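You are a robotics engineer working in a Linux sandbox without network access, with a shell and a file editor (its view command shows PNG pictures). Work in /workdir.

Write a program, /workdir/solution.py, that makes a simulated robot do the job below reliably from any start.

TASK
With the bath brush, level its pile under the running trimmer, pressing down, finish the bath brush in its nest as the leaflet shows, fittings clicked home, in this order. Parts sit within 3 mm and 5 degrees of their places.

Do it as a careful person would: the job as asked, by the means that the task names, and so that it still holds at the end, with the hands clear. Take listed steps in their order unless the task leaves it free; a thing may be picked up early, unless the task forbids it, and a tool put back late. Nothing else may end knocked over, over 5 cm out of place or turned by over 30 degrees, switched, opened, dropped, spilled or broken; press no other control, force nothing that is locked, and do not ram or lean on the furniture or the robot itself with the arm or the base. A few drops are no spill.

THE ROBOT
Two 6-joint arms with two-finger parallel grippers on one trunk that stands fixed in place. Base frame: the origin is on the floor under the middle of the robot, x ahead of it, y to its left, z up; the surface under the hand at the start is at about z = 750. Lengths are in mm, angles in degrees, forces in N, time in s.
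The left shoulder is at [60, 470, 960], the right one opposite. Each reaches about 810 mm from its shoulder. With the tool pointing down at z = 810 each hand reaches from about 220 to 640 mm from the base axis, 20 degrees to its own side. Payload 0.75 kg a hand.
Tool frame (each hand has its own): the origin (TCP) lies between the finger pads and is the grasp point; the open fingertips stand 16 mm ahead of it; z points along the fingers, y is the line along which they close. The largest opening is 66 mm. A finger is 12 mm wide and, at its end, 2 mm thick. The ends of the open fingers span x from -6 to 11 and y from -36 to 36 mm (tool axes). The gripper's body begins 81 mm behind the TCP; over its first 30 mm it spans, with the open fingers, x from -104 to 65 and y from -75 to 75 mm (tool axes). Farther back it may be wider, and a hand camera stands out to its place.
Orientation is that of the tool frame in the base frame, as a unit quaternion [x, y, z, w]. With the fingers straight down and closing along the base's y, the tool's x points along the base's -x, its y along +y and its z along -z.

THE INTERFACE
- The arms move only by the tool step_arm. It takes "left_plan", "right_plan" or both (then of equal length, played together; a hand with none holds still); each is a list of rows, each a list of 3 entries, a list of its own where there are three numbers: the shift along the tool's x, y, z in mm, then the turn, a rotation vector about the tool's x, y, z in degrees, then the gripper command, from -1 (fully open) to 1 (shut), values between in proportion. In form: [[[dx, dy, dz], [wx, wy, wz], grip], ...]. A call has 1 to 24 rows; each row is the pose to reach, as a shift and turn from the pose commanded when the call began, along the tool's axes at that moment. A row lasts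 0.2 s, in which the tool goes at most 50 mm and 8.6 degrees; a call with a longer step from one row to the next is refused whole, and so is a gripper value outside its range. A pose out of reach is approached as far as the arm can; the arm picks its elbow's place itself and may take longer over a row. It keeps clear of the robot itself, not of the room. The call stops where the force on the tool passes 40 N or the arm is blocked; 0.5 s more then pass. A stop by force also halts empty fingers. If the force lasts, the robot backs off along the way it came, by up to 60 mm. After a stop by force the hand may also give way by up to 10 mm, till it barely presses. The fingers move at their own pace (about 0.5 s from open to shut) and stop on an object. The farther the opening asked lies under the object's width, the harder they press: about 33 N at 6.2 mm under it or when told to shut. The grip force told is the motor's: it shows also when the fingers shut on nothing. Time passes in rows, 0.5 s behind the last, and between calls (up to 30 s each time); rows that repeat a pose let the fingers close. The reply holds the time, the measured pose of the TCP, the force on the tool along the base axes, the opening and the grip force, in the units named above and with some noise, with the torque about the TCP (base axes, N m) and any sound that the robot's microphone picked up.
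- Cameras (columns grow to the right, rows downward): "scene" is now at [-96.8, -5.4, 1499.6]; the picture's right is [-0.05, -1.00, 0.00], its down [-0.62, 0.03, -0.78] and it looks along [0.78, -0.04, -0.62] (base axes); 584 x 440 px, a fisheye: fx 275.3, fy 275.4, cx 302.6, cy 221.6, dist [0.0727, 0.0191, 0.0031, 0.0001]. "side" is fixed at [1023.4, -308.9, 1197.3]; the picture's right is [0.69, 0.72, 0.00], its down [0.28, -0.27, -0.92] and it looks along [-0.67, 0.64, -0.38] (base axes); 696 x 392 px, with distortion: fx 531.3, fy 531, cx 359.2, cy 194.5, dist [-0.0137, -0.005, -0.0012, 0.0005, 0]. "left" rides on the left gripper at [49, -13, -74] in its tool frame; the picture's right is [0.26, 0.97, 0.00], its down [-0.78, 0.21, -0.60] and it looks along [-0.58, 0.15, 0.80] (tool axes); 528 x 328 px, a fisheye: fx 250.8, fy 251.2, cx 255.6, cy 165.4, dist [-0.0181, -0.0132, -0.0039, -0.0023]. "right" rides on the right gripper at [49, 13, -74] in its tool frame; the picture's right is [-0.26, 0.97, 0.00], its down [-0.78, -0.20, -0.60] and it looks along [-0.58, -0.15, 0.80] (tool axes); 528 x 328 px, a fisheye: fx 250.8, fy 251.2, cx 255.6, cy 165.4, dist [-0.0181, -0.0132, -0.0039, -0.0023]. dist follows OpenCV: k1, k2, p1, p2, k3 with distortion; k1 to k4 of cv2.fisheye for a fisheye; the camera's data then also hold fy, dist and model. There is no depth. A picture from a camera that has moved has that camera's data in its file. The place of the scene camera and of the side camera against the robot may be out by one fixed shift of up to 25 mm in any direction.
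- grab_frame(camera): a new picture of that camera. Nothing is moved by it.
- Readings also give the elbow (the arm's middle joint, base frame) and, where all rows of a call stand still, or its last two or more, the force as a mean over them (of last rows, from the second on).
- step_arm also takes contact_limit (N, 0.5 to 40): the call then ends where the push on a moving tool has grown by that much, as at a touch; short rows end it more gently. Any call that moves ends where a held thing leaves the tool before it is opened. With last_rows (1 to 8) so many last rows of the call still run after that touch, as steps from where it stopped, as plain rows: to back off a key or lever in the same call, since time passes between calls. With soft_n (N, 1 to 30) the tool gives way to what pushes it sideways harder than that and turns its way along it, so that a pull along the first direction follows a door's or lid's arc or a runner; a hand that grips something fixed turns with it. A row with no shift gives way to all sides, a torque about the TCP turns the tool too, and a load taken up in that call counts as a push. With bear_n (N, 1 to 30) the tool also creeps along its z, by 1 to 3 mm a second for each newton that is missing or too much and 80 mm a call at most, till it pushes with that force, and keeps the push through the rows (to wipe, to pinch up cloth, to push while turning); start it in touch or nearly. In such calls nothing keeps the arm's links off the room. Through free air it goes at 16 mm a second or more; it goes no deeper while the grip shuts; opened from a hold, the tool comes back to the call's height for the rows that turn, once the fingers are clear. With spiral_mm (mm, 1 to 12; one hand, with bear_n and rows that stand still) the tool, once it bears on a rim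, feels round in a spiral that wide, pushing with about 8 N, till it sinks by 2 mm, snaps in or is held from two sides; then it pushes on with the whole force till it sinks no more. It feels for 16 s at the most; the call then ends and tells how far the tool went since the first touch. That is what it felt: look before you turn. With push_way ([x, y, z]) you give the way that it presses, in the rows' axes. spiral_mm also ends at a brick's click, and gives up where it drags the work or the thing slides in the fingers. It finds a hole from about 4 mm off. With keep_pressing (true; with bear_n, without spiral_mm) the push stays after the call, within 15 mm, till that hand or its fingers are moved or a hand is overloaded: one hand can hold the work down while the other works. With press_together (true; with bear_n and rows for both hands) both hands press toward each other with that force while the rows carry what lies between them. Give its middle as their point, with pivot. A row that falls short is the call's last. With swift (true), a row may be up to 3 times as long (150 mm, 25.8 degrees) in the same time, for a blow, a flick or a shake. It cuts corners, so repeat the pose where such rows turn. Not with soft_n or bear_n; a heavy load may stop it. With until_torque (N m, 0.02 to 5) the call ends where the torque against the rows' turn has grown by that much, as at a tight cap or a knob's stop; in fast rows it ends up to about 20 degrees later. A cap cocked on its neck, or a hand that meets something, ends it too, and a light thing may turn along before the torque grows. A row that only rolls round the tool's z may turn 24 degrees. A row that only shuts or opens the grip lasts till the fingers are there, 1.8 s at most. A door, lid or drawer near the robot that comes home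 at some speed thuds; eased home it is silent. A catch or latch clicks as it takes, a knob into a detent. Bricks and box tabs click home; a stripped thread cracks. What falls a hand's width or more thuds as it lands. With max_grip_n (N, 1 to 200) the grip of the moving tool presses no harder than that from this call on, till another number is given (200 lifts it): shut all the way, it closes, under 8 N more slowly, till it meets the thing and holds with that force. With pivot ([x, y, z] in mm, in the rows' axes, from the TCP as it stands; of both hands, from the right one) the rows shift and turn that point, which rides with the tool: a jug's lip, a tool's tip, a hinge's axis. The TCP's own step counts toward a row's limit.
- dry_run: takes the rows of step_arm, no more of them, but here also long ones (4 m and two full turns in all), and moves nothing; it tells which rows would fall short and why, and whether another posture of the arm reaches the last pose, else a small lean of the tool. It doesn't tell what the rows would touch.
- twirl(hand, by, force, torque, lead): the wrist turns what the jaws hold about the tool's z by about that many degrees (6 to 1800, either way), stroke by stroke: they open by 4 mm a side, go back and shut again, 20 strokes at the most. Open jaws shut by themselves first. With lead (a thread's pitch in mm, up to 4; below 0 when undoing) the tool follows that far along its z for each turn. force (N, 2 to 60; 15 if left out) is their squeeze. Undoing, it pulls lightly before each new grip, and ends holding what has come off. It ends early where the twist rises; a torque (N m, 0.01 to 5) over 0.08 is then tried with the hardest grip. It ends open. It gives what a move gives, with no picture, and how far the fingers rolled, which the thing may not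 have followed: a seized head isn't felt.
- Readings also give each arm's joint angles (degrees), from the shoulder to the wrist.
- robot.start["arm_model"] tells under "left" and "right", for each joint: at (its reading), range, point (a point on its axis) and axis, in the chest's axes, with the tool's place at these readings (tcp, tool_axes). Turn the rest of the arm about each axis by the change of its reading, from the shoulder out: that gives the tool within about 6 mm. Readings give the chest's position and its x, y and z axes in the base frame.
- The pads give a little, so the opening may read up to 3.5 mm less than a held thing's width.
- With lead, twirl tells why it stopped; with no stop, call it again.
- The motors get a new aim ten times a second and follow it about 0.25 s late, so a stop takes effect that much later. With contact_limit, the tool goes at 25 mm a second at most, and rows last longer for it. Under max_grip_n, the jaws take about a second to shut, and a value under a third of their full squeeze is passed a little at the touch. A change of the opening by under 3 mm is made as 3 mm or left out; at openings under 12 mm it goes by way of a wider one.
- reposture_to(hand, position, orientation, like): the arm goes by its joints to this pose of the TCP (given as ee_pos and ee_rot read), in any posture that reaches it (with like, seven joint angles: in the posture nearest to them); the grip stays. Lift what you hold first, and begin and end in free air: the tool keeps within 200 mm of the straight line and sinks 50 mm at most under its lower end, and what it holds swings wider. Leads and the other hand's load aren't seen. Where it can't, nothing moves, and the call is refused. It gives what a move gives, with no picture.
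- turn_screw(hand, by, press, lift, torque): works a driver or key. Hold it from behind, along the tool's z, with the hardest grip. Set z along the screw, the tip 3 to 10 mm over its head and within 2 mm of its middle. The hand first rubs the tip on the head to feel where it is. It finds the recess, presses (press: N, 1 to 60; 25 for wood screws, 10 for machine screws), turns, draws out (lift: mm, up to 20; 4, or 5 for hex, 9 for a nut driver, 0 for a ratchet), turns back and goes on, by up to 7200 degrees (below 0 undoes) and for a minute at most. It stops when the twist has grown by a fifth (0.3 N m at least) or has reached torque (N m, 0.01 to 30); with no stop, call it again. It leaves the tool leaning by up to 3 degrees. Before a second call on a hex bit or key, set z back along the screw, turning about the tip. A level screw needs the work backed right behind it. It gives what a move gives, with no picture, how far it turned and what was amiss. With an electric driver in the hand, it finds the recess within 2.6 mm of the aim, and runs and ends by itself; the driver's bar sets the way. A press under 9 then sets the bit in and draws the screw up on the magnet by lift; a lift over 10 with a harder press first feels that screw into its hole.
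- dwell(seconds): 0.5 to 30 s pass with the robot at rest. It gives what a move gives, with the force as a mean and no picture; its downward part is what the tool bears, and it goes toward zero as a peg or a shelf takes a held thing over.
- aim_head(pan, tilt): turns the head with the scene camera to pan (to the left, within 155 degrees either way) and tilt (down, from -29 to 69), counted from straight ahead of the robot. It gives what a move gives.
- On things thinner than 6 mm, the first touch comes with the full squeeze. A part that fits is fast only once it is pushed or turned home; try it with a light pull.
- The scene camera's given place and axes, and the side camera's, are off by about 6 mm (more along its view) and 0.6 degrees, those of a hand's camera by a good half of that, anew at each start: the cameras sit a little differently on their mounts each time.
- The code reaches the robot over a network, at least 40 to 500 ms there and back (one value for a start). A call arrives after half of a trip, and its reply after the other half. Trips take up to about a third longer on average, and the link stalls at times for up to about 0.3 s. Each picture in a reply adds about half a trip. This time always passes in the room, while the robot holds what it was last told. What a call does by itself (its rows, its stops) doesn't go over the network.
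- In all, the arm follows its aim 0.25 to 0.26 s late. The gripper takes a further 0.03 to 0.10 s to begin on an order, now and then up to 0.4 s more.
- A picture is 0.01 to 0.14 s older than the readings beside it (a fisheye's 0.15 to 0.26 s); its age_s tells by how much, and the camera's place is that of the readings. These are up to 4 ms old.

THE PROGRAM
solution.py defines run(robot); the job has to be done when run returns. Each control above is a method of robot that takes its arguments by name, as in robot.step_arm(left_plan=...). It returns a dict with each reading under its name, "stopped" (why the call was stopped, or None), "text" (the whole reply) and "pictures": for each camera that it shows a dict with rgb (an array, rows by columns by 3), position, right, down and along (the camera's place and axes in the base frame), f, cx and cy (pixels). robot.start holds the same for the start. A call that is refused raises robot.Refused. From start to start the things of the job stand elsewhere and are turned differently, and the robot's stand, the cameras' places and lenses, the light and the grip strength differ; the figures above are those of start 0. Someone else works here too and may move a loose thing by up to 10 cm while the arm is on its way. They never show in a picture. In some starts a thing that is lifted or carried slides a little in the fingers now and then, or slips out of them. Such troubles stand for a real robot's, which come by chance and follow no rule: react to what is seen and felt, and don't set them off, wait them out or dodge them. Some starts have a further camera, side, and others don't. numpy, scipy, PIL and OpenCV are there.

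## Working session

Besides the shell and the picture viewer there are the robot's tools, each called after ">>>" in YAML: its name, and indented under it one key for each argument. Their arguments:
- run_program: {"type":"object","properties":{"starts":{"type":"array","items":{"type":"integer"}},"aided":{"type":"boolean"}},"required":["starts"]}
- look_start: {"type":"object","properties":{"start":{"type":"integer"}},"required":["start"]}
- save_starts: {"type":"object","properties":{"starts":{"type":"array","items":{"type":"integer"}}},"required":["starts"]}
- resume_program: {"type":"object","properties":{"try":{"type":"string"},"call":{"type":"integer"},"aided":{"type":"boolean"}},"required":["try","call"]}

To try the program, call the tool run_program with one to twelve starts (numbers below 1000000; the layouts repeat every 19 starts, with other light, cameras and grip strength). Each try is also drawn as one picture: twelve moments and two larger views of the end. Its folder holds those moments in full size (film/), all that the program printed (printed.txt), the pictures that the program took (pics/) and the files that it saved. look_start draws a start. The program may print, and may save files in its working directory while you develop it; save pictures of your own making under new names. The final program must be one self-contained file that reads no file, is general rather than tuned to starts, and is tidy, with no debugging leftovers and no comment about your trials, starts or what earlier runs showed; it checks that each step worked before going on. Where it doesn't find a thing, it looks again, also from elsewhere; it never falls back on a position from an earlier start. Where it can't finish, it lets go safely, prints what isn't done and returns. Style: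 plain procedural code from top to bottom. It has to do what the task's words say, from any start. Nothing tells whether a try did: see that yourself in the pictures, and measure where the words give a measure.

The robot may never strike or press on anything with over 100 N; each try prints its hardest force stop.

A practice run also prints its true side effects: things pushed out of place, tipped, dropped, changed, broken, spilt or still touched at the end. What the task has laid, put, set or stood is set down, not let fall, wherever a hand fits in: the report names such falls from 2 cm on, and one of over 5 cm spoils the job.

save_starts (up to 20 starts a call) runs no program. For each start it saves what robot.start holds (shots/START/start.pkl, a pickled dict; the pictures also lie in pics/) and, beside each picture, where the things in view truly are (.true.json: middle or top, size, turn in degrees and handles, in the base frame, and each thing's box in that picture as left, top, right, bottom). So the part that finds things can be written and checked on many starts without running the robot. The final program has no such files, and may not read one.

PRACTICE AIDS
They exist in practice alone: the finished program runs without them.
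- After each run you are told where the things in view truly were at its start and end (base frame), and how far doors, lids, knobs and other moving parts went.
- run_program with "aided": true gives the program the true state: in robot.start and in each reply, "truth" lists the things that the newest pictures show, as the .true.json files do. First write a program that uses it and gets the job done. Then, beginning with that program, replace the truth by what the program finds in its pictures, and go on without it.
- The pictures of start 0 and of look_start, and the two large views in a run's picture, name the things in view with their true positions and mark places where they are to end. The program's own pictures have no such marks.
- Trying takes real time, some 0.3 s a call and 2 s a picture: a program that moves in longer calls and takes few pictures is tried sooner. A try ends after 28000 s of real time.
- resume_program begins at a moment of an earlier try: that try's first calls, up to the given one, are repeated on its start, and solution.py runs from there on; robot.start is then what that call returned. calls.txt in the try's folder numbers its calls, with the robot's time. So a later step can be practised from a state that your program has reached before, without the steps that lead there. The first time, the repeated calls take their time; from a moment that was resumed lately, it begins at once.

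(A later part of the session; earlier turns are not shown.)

```bash
cd /workdir; cut -c1-300 runs/012*/printed.txt
```

```text
[60 75s] drive l [364.5 235.1 843. ] miss [ 1.3 -0.3 -0.8] dq [ -5  11  -2  -6 -35  17] F [-0.3  0.8 -5. ] w 10.8 q [ 36  17 107   5  58  52]
1     0     0     0   100   100     0 |     6    -5     2    -3   -47    26
1     0     0     0  -100  -100     0 |     3    -2     0    -1    10    20
1     0     0     0   100   100     0 |     3    -3     2   -16   -23    -3
1     0     0     0  -100  -100     0 |     6    -9    13    28    15    -4
1     0     0     0   100   100     0 |     2    -6     8   -26   -18    -9
1     0     0     0  -100  -100     0 |     2    -5    12    16    19     9
2     0     0     0  -100  -100     0 |     4    -5    13     7    10     5
2     0     0     0  -100  -100     0 |     4    -5    13     7    10     5
2     0     0     0  -100  -100     0 |     4    -5    13     7    10     5
3     0     0     0   100   100     0 |     6    -4     5   -36     4    12
3     0     0     0  -100  -100     0 |     9    -9    15    -2    20     3
3     0     0     0   100   100     0 |     7    -5    13   -55    13    23
3     0     0     0  -100  -100     0 |     6    -2     6    18    53    25
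3     0     0     0   100   100     0 |    13    -4     9   -32     0    38
3     0     0     0  -100  -100     0 |     7    -9    14   -10    28    18
1   100   150  -300   100   150   100 |   -22   -76   113   -42   -25   -45
1  -100  -150   300  -100  -150  -100 |    11    47    -6    17     4    11
1   100   150  -300   100   150   100 |   -30   -71    77   -47     5   -47
1  -100  -150   300  -100  -150  -100 |    47    92   -73    -1    23    57
1   100   150  -300   100   150   100 |    21   -61    87   -61   -18     9
1  -100  -150   300  -100  -150  -100 |    48    90   -55   -11    16    51
2  -100  -150   300  -100  -150  -100 |    45    84   -37   -12     4    27
2  -100  -150   300  -100  -150  -100 |    45    82   -34   -13     3    27
2  -100  -150   300  -100  -150  -100 |    43    79   -30   -13     2    25
3   100   150  -300   100   150   100 |   -26   -39    60    -8    -9   -28
3  -100  -150   300  -100  -150  -100 |    25    64   -49    25    38     9
3   100   150  -300   100   150   100 |   -24   -22    12   -28    21   -13
3  -100  -150   300  -100  -150  -100 |    23    83   -68    -2    45    23
3   100   150  -300   100   150   100 |   -19   -21    58   -23   -25   -27
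3  -100  -150   300  -100  -150  -100 |    32    98   -55    28     8    49
[91 108s] drive l [363.  234.5 825.3] miss [-0.2 -0.9  2.4] dq [ 13 -22 -23   0  46  -3] F [-4.6  4.4  0.7] w 10.8 q [ 36  19 108   5  55  52]
[92 108s] look l l-0.94 l+0.65 bd0.86 lt0.92 bh0.87 gp0.71 r10.42 pd0.88 held [  -2.5   -0.5  -34.1    1.9   -1.5 -135. ]
[93 110s] drive l [362.  235.7 818.4] miss [-1.2  0.3 -0.4] dq [ -1 -10  28  18 -17   4] F [-1.3 -0.6  2. ] w 10.8 q [ 36  20 109   5  54  52]
[93 110s] [ -0.4  -1.4   1.5  -0.1  -0.3 -30.2]
[94 110s]    TEXT the left tool went since the first touch: [-1.7, 0.4, -23.5] | stopped in row 10 (left hand): it sank and bears again, or is held from two sides; the commanded pose is now the measured one
[94 118s] [  0.7  -1.2 -22.6   0.4  -0.8 -30.1] [1.7, -1.2, 3.2]
[95 118s] look l l-0.75 l+0.61 bd0.56 lt0.87 bh0.91 gp0.48 r10.66 held [  -2.5   -0.5  -33.9    1.8   -1.6 -135. ]
                                                                                                                                                                                                                                                                                                            
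```

```bash
cd /workdir && wc src/*.py
```

```text
   58   428  3458 src/dev.py
  194  1229  8675 src/p1_shapes.py
  293  1810 12669 src/p2_see.py
  242  1705 11045 src/p3_move.py
   58   390  2988 src/p4_start.py
   68   420  2775 src/p5_job.py
  913  5982 41610 total
```

```bash
cd /workdir && cat src/p1_shapes.py src/p2_see.py
```

```text
"""Level the pile of a bath brush under the trimmer, then finish the brush in its nest.

Wire models of the things are fitted to the edges in the pictures. One Kalman filter holds
their poses together with the errors of the arms and cameras. The arms are moved by their
joints, with sag, friction and the wanted push added to each command.
Lengths are in mm, angles in degrees and forces in N; a pose is a 4 x 4 matrix.
"""
import cv2
import numpy as np
from numpy.linalg import inv, norm
from scipy.spatial import ConvexHull
from scipy.spatial.transform import Rotation as Rot

RAD = np.pi / 180
HANDS = ('left', 'right')
SIDE = {'left': -1.0, 'right': 1.0}
BENCH_Z, BOARD_Z, TRIMMER_Z = 750.0, 766.0, 990.0
S = {}  # all that is known during a run


class Trouble(Exception):
    """A step cannot be done."""


# ---------------------------------------------------------------- poses

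def frame(p=(0, 0, 0), R=np.eye(3)):
    p = np.asarray(p, float)
    T = np.zeros(np.broadcast_shapes(p.shape[:-1], R.shape[:-2]) + (4, 4))
    T[..., :3, :3], T[..., :3, 3], T[..., 3, 3] = R, p, 1
    return T


def turn(axes, *angles):
    angles = np.stack(np.broadcast_arrays(*angles), -1).astype(float)
    R = Rot.from_euler(axes, angles.reshape(-1, len(axes)), degrees=True).as_matrix()
    return frame(R=R.reshape(angles.shape[:-1] + (3, 3)))


def flat(x=0.0, y=0.0, z=0.0, yaw=0.0):
    return frame(np.stack(np.broadcast_arrays(x, y, z), -1)) @ turn('Z', yaw)


def up(dz):
    return flat(z=dz)


def nudge(d):
    return frame(d[:3], Rot.from_rotvec(d[3:] * RAD).as_matrix())


def gap(T):
    return np.r_[T[:3, 3], Rot.from_matrix(T[:3, :3]).as_rotvec() / RAD]


def put(T, P):
    return np.asarray(P, float) @ T[:3, :3].T + T[:3, 3]


def heading(v):
    return np.arctan2(v[1], v[0]) / RAD


def lean(T):
    return np.arccos(np.clip(T[..., 2, 2], -1, 1)) / RAD


def adjoint(T):
    """Takes a small motion in the axes of T to the axes that T is given in."""
    A = np.zeros((6, 6))
    A[:3, :3] = A[3:, 3:] = T[:3, :3]
    A[:3, 3:] = np.cross(T[:3, 3], T[:3, :3].T).T * RAD
    return A


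# ---------------------------------------------------------------- shapes

def ring(r, z, x=0.0, y=0.0, n=32):
    a = np.arange(n) * 2 * np.pi / n
    return np.c_[x + r * np.cos(a), y + r * np.sin(a), np.full(n, float(z))]


def rect(x0, x1, y0, y1, z):
    return np.array([[x0, y0, z], [x1, y0, z], [x1, y1, z], [x0, y1, z]], float)


def solid(tone, *points):
    """A convex body. Its outline is sought in that tone; with no tone it only hides others."""
    v = np.vstack(points).astype(float)
    hull = ConvexHull(v)
    edges, faces = [], []
    for f, (corners, neighbours) in enumerate(zip(hull.simplices, hull.neighbors)):
        for k, g in enumerate(neighbours):
            if g > f and hull.equations[f, :3] @ hull.equations[g, :3] < 0.99999:
                edges.append(np.delete(corners, k))
                faces.append(hull.equations[[f, g]])
    planes = np.unique(hull.equations.round(4), axis=0)
    return dict(tone=tone, v=v, e=np.array(edges), faces=np.array(faces), planes=planes)


def box(tone, x0, x1, y0, y1, z0, z1):
    return solid(tone, rect(x0, x1, y0, y1, z0), rect(x0, x1, y0, y1, z1))


def post(tone, r, z0, z1, x=0.0, y=0.0, n=32):
    return solid(tone, ring(r, z0, x, y, n), ring(r, z1, x, y, n))


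def mark(tone, v, closed=True):
    """A line or the rim of a hole on a face."""
    i = np.arange(len(v) if closed else len(v) - 1)
    return dict(tone=tone, v=v, e=np.c_[i, (i + 1) % len(v)])


def finger(side):
    blade = [[7.4, 0, 11.8], [-2.7, 0, 11.8], [7.4, 1, 11.8], [-2.7, 1, 11.8],
             [17.8, 5.5, -39], [17.8, 22.4, -39], [-26.3, 6.3, -56], [-26.3, 20, -56]]
    knuckle = [ring(8.6, y, 17, -55, 12)[:, [0, 2, 1]] for y in (5, 26)]
    knuckle.append([[16, 4, -35], [16, 20, -35], [-8, 4, -40], [-28, 5, -54], [-28, 26, -54]])
    mirror = np.array([1, side, 1])
    return [solid('dark', mirror * blade), solid(None, mirror * np.vstack(knuckle)),
            box(None, -19, 19.5, 5 * side, 26 * side, -85, -55)]


NEST = flat(-165.1, -54.8)
HEAD_R, HANDLE_END, HANDLE_TOP = 41.7, 195.5, 18.0
PAD_X, GRIP_X, RIVET_PITCH, EYELET_X = 64.0, 124.3, 27.5, 181.6
TABLE = np.array([[-231.8, -107, 0], [-245.8, 35.5, 0], [-135.6, 132.2, 0], [146, 133.7, 0], [143, -83, 0]])
CARD = np.array([[0, -208, 4], [0, 208, 4], [151, 208, 264], [151, -208, 264]])

# What the things look like. The origin of a loose part is the middle of its foot (the brush:
# of its head), that of the board lies in its top, that of the trimmer on its table under the drum.
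LOOKS = {
    'finger -': finger(-1),
    'finger +': finger(1),
    'board': [box('wood', -229, 229, -109, 109, -16, 0), box('dark', 74.7, 214.5, -4.8, 89.9, 0, 8),
              mark('line', put(NEST, ring(41.7, 0.4, n=64))),
              mark('line', put(NEST, rect(38, 194.6, -16.7, 16.7, 0.4)), closed=False)]
             + [post('grey', 3.6, 0, 7, *put(NEST, (x, side * y, 0))[:2])
                for x, y in ((-33.8, 33.7), (33.8, 33.7), (165.6, 22.6)) for side in (-1, 1)],
    'brush': [box('blue', 38, 195.1, -16.7, 16.7, 0, HANDLE_TOP), post('blue', 41.6, 0, 18),
              solid(None, ring(38, 16), ring(47, 46)),
              mark('dark', ring(3.8, HANDLE_TOP, PAD_X)), mark('dark', ring(5.45, HANDLE_TOP, EYELET_X))]
             + [mark('dark', ring(3.0, HANDLE_TOP, GRIP_X + k * RIVET_PITCH)) for k in (-1, 0, 1)],
    'grip': [box('brown', -41.6, 41.6, -12, 12, 0, 11)]
            + [mark('dark', ring(3.25, 11, k * RIVET_PITCH)) for k in (-1, 0, 1)],
    'rivet': [post('brass', 5.7, 22.8, 27.6), post('any', 3.0, 0, 22.8), mark('brass', ring(5.7, 27.6))],
    'pad': [post('red', 9.7, 11.7, 19.5), post('red', 3.5, 0, 11.7)],
    'eyelet': [post('any', 9, 17.3, 22.4), post('any', 5.3, 0, 17.3),
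               mark('dark', ring(3.1, 22.4)), mark('grey', ring(9.05, 22.4))],
    'loop': [solid('light', *[ring(8.8 + 2.2 * np.cos(a), 2.2 * np.sin(a), 0, 24.5)[:, [0, 2, 1]]
                              for a in np.linspace(-np.pi / 2, np.pi / 2, 7)]),
             post('light', 5.85, 14, 16), post('light', 3, 0, 14)],
    'trimmer': [solid('any', TABLE, TABLE - (0, 0, 5)),
                solid('dark', *[ring(20, y, 0, 54)[:, [0, 2, 1]] for y in (-70, 80)]),
                box('dark', -34, 25, -84, 84, 76, 104.5), box('light', -65.8, 23, -105, 88, 104.5, 111.7),
                box('any', -131.7, 130, 126.2, 203, 27.8, 85), post('red', 10.6, -185, 146.5, -109.5, 177.3),
                box('green', -128.8, 130, 145.5, 212.5, 146.5, 167.7), post('green', 36, -186, -6, -28.7, 4),
                post('green', 90, 20.7, 153, -12.4, 318.3), post('dark', 84.6, -120, 20.7, -12.4, 318.3),
                solid('green', *[ring(r, z, 9.3, 177.8) for r, z in ((62, 237), (66, 243), (62, 249))]),
                solid('dark', *[ring(15.3, x, 13.6, 218)[:, [2, 0, 1]] for x in (159, 167)]),
                post(None, 44, -240, -56, -285, 132.5)],
    'leaflet': [solid('light', CARD, CARD + (2, 0, -1))],
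}

# What the arms have to keep clear of. The stacks of brushes stand at the trimmer's foot.
BULK = {
    'room': [box(None, -900, 2000, -2000, 2000, 0, BENCH_Z), box(None, -400, 175, -700, 700, 0, 836),
             box(None, -200, -20, -90, 90, 0, 1600)]
            + [post(None, 85, 0, 1000, 60, y, 8) for y in (-470, 470)],
    'board': [box(None, -230, 230, -110, 110, -40, 0), box(None, 75, 215, -5, 90, -20, 8)],
    'leaflet': [solid(None, CARD, CARD * (1.15, 1, 0))],
    'trimmer': [solid(None, TABLE, TABLE - (0, 0, 12)), box(None, -66, 30, -110, 130, 80, 115),
                box(None, -131, 130, 126, 205, 28, 250), box(None, -172, -131, 132, 186, 54, 70),
                post(None, 13, -240, 28, -105, 176, 8), post(None, 98, -240, 160, -12, 318, 8),
                post(None, 48, -240, -56, -285, 132.5, 8), post(None, 48, -240, -104, -289, 318, 8),
                post(None, 48, -240, -194, -335, 8, 8), box(None, -235, 200, -420, 420, -240, -150)],
    'brush': [post(None, 48, 0, 46, n=8), box(None, 0, 196, -17, 17, 0, HANDLE_TOP)],
    'grip': [box(None, -42, 42, -12, 12, 0, 11)],
    'rivet': [post(None, 6, 0, 28, n=8)],
    'pad': [post(None, 10, 0, 20, n=8)],
    'eyelet': [post(None, 9, 0, 23, n=8)],
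    'loop': [box(None, -11, 11, -5, 5, 0, 36)],
}

# Where the parts are first looked for, in the axes of the board.
LAID_OUT = {'brush': (-164.5, 52.4), 'grip': (144.8, -54.8), 'rivet 1': (95, 15), 'rivet 2': (145, 15),
            'rivet 3': (195, 15), 'pad': (95, 70), 'eyelet': (145, 70), 'loop': (195, 70)}


def kind(name):
    return name[-8:] if 'finger' in name else name.split()[0]


# ---------------------------------------------------------------- edges in a picture

TONES = {'any': (0, 0, 0), 'line': (0, 0, 0), 'dark': (-.5, -.5, -.5), 'light': (.3, .5, .7),
         'blue': (-1, 0, 1), 'wood': (1, 0, -1), 'brown': (0, -1, -.6), 'red': (1, -1, 0),
         'brass': (0, 1, -1), 'green': (-1.5, 1.5, 0), 'grey': (-1, 0, 1.3)}


def bend(pic, t):
    k, t2 = pic['dist'], np.minimum(t * t, 1.8)
    return 1 + t2 * (k[0] + t2 * (k[1] + t2 * (k[2] + t2 * k[3])))


def project(pic, X):
    """Pixels of points given in the axes of a fisheye camera."""
    r = np.hypot(X[..., 0], X[..., 1]) + 1e-9
    t = np.minimum(np.arctan2(r, X[..., 2]), 1.35)
    d = t * bend(pic, t) / r
    return np.stack([pic['f'] * X[..., 0] * d + pic['cx'], pic['fy'] * X[..., 1] * d + pic['cy']], -1)


def on_level(pic, uv, z):
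    """Where the rays of pixels meet the level z."""
    x, y = (uv[..., 0] - pic['cx']) / pic['f'], (uv[..., 1] - pic['cy']) / pic['fy']
    t = d = np.hypot(x, y) + 1e-9
    for _ in range(10):
        t = d / bend(pic, t)
    T = world(pic['camera'])
    ray = np.stack([x / d * np.sin(t), y / d * np.sin(t), np.cos(t)], -1) @ T[:3, :3].T
    return T[:3, 3] + ray * (z - T[2, 3]) / np.minimum(ray[..., 2:], -1e-3)


def hidden(part, eye, P):
    normals = part['planes'][:, :3]
    a, b = normals @ eye + part['planes'][:, 3] + 0.15, (P - eye) @ normals.T
    t = -a / np.where(b == 0, 1e-9, b)
    return np.where(b < 0, t, 0).max(1) < np.where(b >= 0, t, 1).min(1, initial=1)


def contour(pic, part, T):
    """Points 4 pixels apart on the contour of a part, with their pixels and outward normals."""
    v, e, eye = put(T, part['v']), part['e'], inv(T)[:, 3]
    if 'faces' in part:
        front = part['faces'] @ eye > 0
        e = e[front[:, 0] != front[:, 1]]
    t = np.linspace(0, 1, 17)[:, None]
    fine = v[e[:, 0], None] * (1 - t) + v[e[:, 1], None] * t
    fine /= norm(fine, axis=2, keepdims=True)
    arc = np.r_[0, np.cumsum(norm(np.diff(fine, axis=1), axis=2))] * pic['f']
    t, i = np.modf(np.interp(np.arange(2, arc[-1], 4), arc, np.arange(len(arc)) / 16))
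    a, b = v[e[i.astype(int)].T]
    X = a + (b - a) * t[:, None]
    uv = project(pic, X)
    n = (project(pic, X + (b - a) * 1e-3) - uv)[:, ::-1] * (1, -1)
    inward = project(pic, X + (v.mean(0) - X) * 1e-3) - uv
    n *= np.where((inward * n).sum(1) > 0, -1, 1)[:, None] / (norm(n, axis=1)[:, None] + 1e-12)
    return X, uv, n


def outline(pic, names):
    """The points of the named things' contours that should show in the picture."""
    back = inv(world(pic['camera']))
    poses = {name: back @ world(name) for name in S['shown']}
    rows = []
    for name in names:
        for part in LOOKS[kind(name)]:
            if part['tone']:
                X, uv, n = contour(pic, part, poses[name])
                rows.append((X, uv, n) + tuple(np.full(len(X), a) for a in (name, part['tone'], len(rows))))
    o = dict(zip(('X', 'uv', 'n', 'name', 'tone', 'part'), map(np.concatenate, zip(*rows))))
    size = np.array(pic['rgb'].shape[1::-1])
    ok = (o['X'][:, 2] > 0.58 * norm(o['X'], axis=1)) & ((o['uv'] > 4) & (o['uv'] < size - 5)).all(1)
    for name, T in poses.items():
        T = inv(T)
        P = put(T, o['X'])
        for part in LOOKS[kind(name)]:
            if 'planes' in part:
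                ok[ok] = ~hidden(part, T[:3, 3], P[ok])
    return {key: value[ok] for key, value in o.items()}


def edges(pic, o, reach):
    """For each point of an outline: how far out the best edge lies (pixels), and how clear it is."""
    s = np.arange(-reach - 2, reach + 2.01, 0.5)
    profile = 0
    for k in (-1.5, 0, 1.5):
        m = np.float32((o['uv'] + o['n'][:, ::-1] * (k, -k))[:, None] + s[:, None] * o['n'][:, None])
        profile = profile + cv2.remap(pic['smooth'], m, None, cv2.INTER_LINEAR, borderMode=cv2.BORDER_REPLICATE) / 3
    fall, s = profile[:, 2:-6] - profile[:, 6:-2], s[5:-5]
    sig = (fall * np.array([TONES[tone] for tone in o['tone']])[:, None]).sum(2)
    plain, line = o['tone'] == 'any', o['tone'] == 'line'
    sig[plain] = norm(fall[plain], axis=2)
    light = profile[line].sum(2)
    sig[line] = np.minimum(light[:, :-8], light[:, 8:]) - light[:, 4:-4]
    sig /= profile.mean((1, 2))[:, None] + 30
    a, b, c = sig[:, :-2], sig[:, 1:-1], sig[:, 2:]
    merit = np.sqrt(np.maximum(b, 0)) * ((b >= a) & (b > c)) * np.exp(-0.5 * (s / reach) ** 2)
    best = np.arange(len(merit)), merit.argmax(1)
    a, b, c = a[best], b[best], c[best]
    off = s[best[1]] + 0.25 * np.clip((a - c) / np.minimum(a - 2 * b + c, -1e-9), -1, 1)
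    return off, np.clip((b - 0.04) / 0.10, 0, 1) * (merit[best] > 0)


def nearness(pic, tone):
    """Half-size maps for 12 directions: how near an edge of that tone lies."""
    if tone not in pic:
        img = cv2.GaussianBlur(pic['smooth'], (0, 0), 0.7)
        level = cv2.blur(img.mean(2), (9, 9)) + 30
        g = img.mean(2) if tone in ('any', 'line') else img @ np.float32(TONES[tone])
        gx, gy, xx, xy, yy = (cv2.Sobel(g, -1, *order) / level for order in ((1, 0), (0, 1), (2, 0), (1, 1), (0, 2)))
        maps = []
        for u, v, _ in ring(1, 0, n=12).tolist():
            m = -gx * u - gy * v
            if tone == 'line':
                m = 2 * (xx * u * u + 2 * xy * u * v + yy * v * v) - abs(m)
            else:
                m = (abs(m) if tone == 'any' else m) - abs(gx * v - gy * u)
            m = cv2.dilate(np.clip((m - 0.08) / 0.2, 0, 1), np.ones((5, 5)))[::2, ::2]
            m = cv2.GaussianBlur(m, (0, 0), 1.3) - 0.6 * cv2.blur(m, (17, 17))
            maps.append(np.pad(m[1:-1, 1:-1], 1))
        pic[tone] = np.array(maps)
    return pic[tone]


def search(pic, o, T, spread, n=1000):
    """The motion (in the axes T, drawn with that covariance) that lays an outline best on the edges."""
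    rng = S['rng']
    some = rng.permutation(len(o['X']))[:150]
    tones, tone = np.unique(o['tone'][some], return_inverse=True)
    maps = np.array([nearness(pic, t) for t in tones])
    way = np.round(heading(o['n'][some].T) / 30).astype(int) % 12
    P, root = put(inv(T), o['X'][some]), np.linalg.cholesky(spread)
    draws = np.vstack([np.zeros(6), rng.normal(size=(2 * n, 6))])
    for k in range(6):
        d = draws @ root.T
        R = T[:3, :3] @ Rot.from_rotvec(d[:, 3:] * RAD).as_matrix()
        X = np.float32(P @ R.transpose(0, 2, 1) + put(T, d[:, :3])[:, None])
        uv = np.clip(project(pic, X) / 2 + 0.5, 0, np.array(maps.shape[:1:-1]) - 1).astype(int)
        merit = maps[tone, way, uv[..., 1], uv[..., 0]].mean(1) - 0.003 * (draws ** 2).sum(1)
        best = draws[np.argsort(-merit)[:40]]
        draws = np.vstack([best, rng.choice(best, n) + rng.normal(size=(n, 6)) * 0.5 * 0.62 ** k])
    return root @ best[0]


# ---------------------------------------------------------------- what is where

def place(name, parent, T, sd=(0,) * 6):
    """Enter a pose in the filter, or start it afresh: T in its parent's axes, unsure by sd in its own."""
    if name in S['nodes']:
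        at = S['nodes'][name]['at']
    else:
        at = slice(len(S['x']), len(S['x']) + 6)
        S['x'], S['cov'] = np.pad(S['x'], (0, 6)), np.pad(S['cov'], (0, 6))
    S['nodes'][name] = dict(parent=parent, T=T, at=at)
    S['x'][at] = S['cov'][at] = S['cov'][:, at] = 0
    doubt(name, sd)
    if kind(name) in LOOKS and name not in S['shown']:
        S['shown'].append(name)


def doubt(name, sd, keep=1.0):
    at = S['nodes'][name]['at']
    S['x'][at] *= keep
    S['cov'][at] *= keep
    S['cov'][:, at] *= keep
    S['cov'][at, at] += np.diag(np.square(sd))


def belief():
    return {key: S[key].copy() for key in ('nodes', 'x', 'cov', 'shown')}


def restore(kept):
    S.update({key: value.copy() for key, value in kept.items()})


def local(name):
    node = S['nodes'][name]
    x = S['x'][node['at']]
    if name.endswith('joints'):
        return arm(kind(name), S['q'][kind(name)] + x)
    return node['T'] @ nudge(x)


def world(name):
    return np.eye(4) if name == 'room' else world(S['nodes'][name]['parent']) @ local(name)


def between(a, b):
    return inv(world(a)) @ world(b)


def rides_on(name, other):
    return name == other or name != 'room' and rides_on(S['nodes'][name]['parent'], other)


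def twists(name):
    """How the pose moves, in the room's axes, with each entry of the filter's state."""
    if name == 'room':
        return np.zeros((6, len(S['x'])))
    node = S['nodes'][name]
    J, A = twists(node['parent']), adjoint(world(name))
    if name.endswith('joints'):
        A = A @ jacobian(kind(name), S['q'][kind(name)] + S['x'][node['at']])
    J[:, node['at']] = A
    return J


def align(pic, name, n=1000):
    """Lay a thing, with all that rides on it, roughly on the picture."""
    o = outline(pic, [other for other in S['shown'] if rides_on(other, name)])
    if len(o['X']) >= 8:
        J = adjoint(inv(world(name))) @ (twists(name) - twists(pic['camera']))
        spread = J @ S['cov'] @ J.T + 1e-6 * np.eye(6)
        d = search(pic, o, between(pic['camera'], name), spread, n)
        S['x'] += S['cov'] @ J.T @ np.linalg.solve(spread, d)


def fit(pic, names=None, rough=None, n=1000, loosen=(0,) * 6):
    """Update the filter from a picture. Tells for each thing what share of its outline was found."""
    names, prior, cov = names or S['shown'], S['x'].copy(), S['cov']
    if rough:
        align(pic, rough, n)
        doubt(rough, loosen)
    for reach in (8, 6, 4, 3, 2, 2) if rough else (6, 4, 3, 2, 2):
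        o = outline(pic, names)
        if len(o['X']) < 8:
            S['x'] = prior
            return dict.fromkeys(names, 0.0)
        off, clear = edges(pic, o, reach)
        g = np.stack([((project(pic, o['X'] + e / 100) - o['uv']) * o['n']).sum(1) * 100 for e in np.eye(3)], 1)
        G = np.c_[g, np.cross(o['X'], g) * RAD] @ adjoint(inv(world(pic['camera'])))
        weight = clear / (1 + (off / (0.3 * reach)) ** 2) / max(1, reach / 3) ** 2
        weight /= 1 + np.bincount(o['part'])[o['part']] / 25
        A, b, eye = np.zeros_like(cov), 0, twists(pic['camera'])
        for name in np.unique(o['name']):
            m, J = o['name'] == name, twists(name) - eye
            A += J.T @ (G[m].T * weight[m] @ G[m]) @ J
            b = b + J.T @ (G[m].T * weight[m] @ off[m])
        after = np.linalg.solve(np.eye(len(cov)) + cov @ A, cov)
        S['x'] = prior + after @ (b + A @ (S['x'] - prior))
    S['cov'] = (after + after.T) / 2
    found = clear * (abs(off) < 1.3)
    return {name: found[o['name'] == name].sum() / max(8, (o['name'] == name).sum()) for name in names}


def camera_pose(pic):
    axes = np.array([pic['right'], pic['down'], pic['along']], float).T
    return frame(pic['position'], Rot.from_matrix(axes).as_matrix())


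def picture(camera):
    pic = dict(S['robot'].grab_frame(camera=camera)['pictures'][camera], camera=camera + ' camera')
    pic['dist'] = [float(k) for k in pic['dist']]
    pic['smooth'] = cv2.GaussianBlur(np.float32(pic['rgb']), (0, 0), 0.7)
    if camera in HANDS:
        note_pose(camera, camera_pose(pic) @ inv(S['nodes'][pic['camera']]['T']), S['q'][camera])
    else:
        S['nodes'][pic['camera']]['T'] = camera_pose(pic)
    return pic


def patches(pic, colour, z):
    """The largest patches of a colour, as poses on the level z with x along their length."""
    img = pic['smooth']
    bright = img[img.sum(2) > np.percentile(img.sum(2), 75)]
    r, g, b = (img / np.median(bright, axis=0)).transpose(2, 0, 1)
    mask = {'wood': (r > 1.9 * b) & (g > 0.6 * r) & (r > 0.45), 'blue': (b > 1.35 * r + 0.03) & (b > 1.15 * g),
            'green': (g > 1.3 * r + 0.02) & (g > 0.95 * b)}[colour]
    _, label, stats, _ = cv2.connectedComponentsWithStats(
        cv2.morphologyEx(np.uint8(mask), cv2.MORPH_OPEN, np.ones((3, 3))))
    poses = []
    for k in 1 + np.argsort(-stats[1:, cv2.CC_STAT_AREA])[:4]:
        P = on_level(pic, np.argwhere(label == k)[:, ::-1], z)
        middle, (length, width), yaw = cv2.minAreaRect(np.float32(P[:, :2]))
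        poses.append(flat(*middle, z, yaw + 90 * (width > length)))
    return poses


def seek(pic, name, guesses, sd, enough, parent='room', n=1000):
    """Try a thing at several poses and keep the one that fits best. Tells how well."""
    before, best, best_share = belief(), None, -1
    for T in guesses:
        place(name, parent, inv(world(parent)) @ T, sd)
        share = fit(pic, [name], name, n, 5 * np.array(sd))[name]
        if share > best_share:
            best, best_share = belief(), share
        restore(before)
        if share > enough:
            break
    restore(best or before)
    return best_share
```

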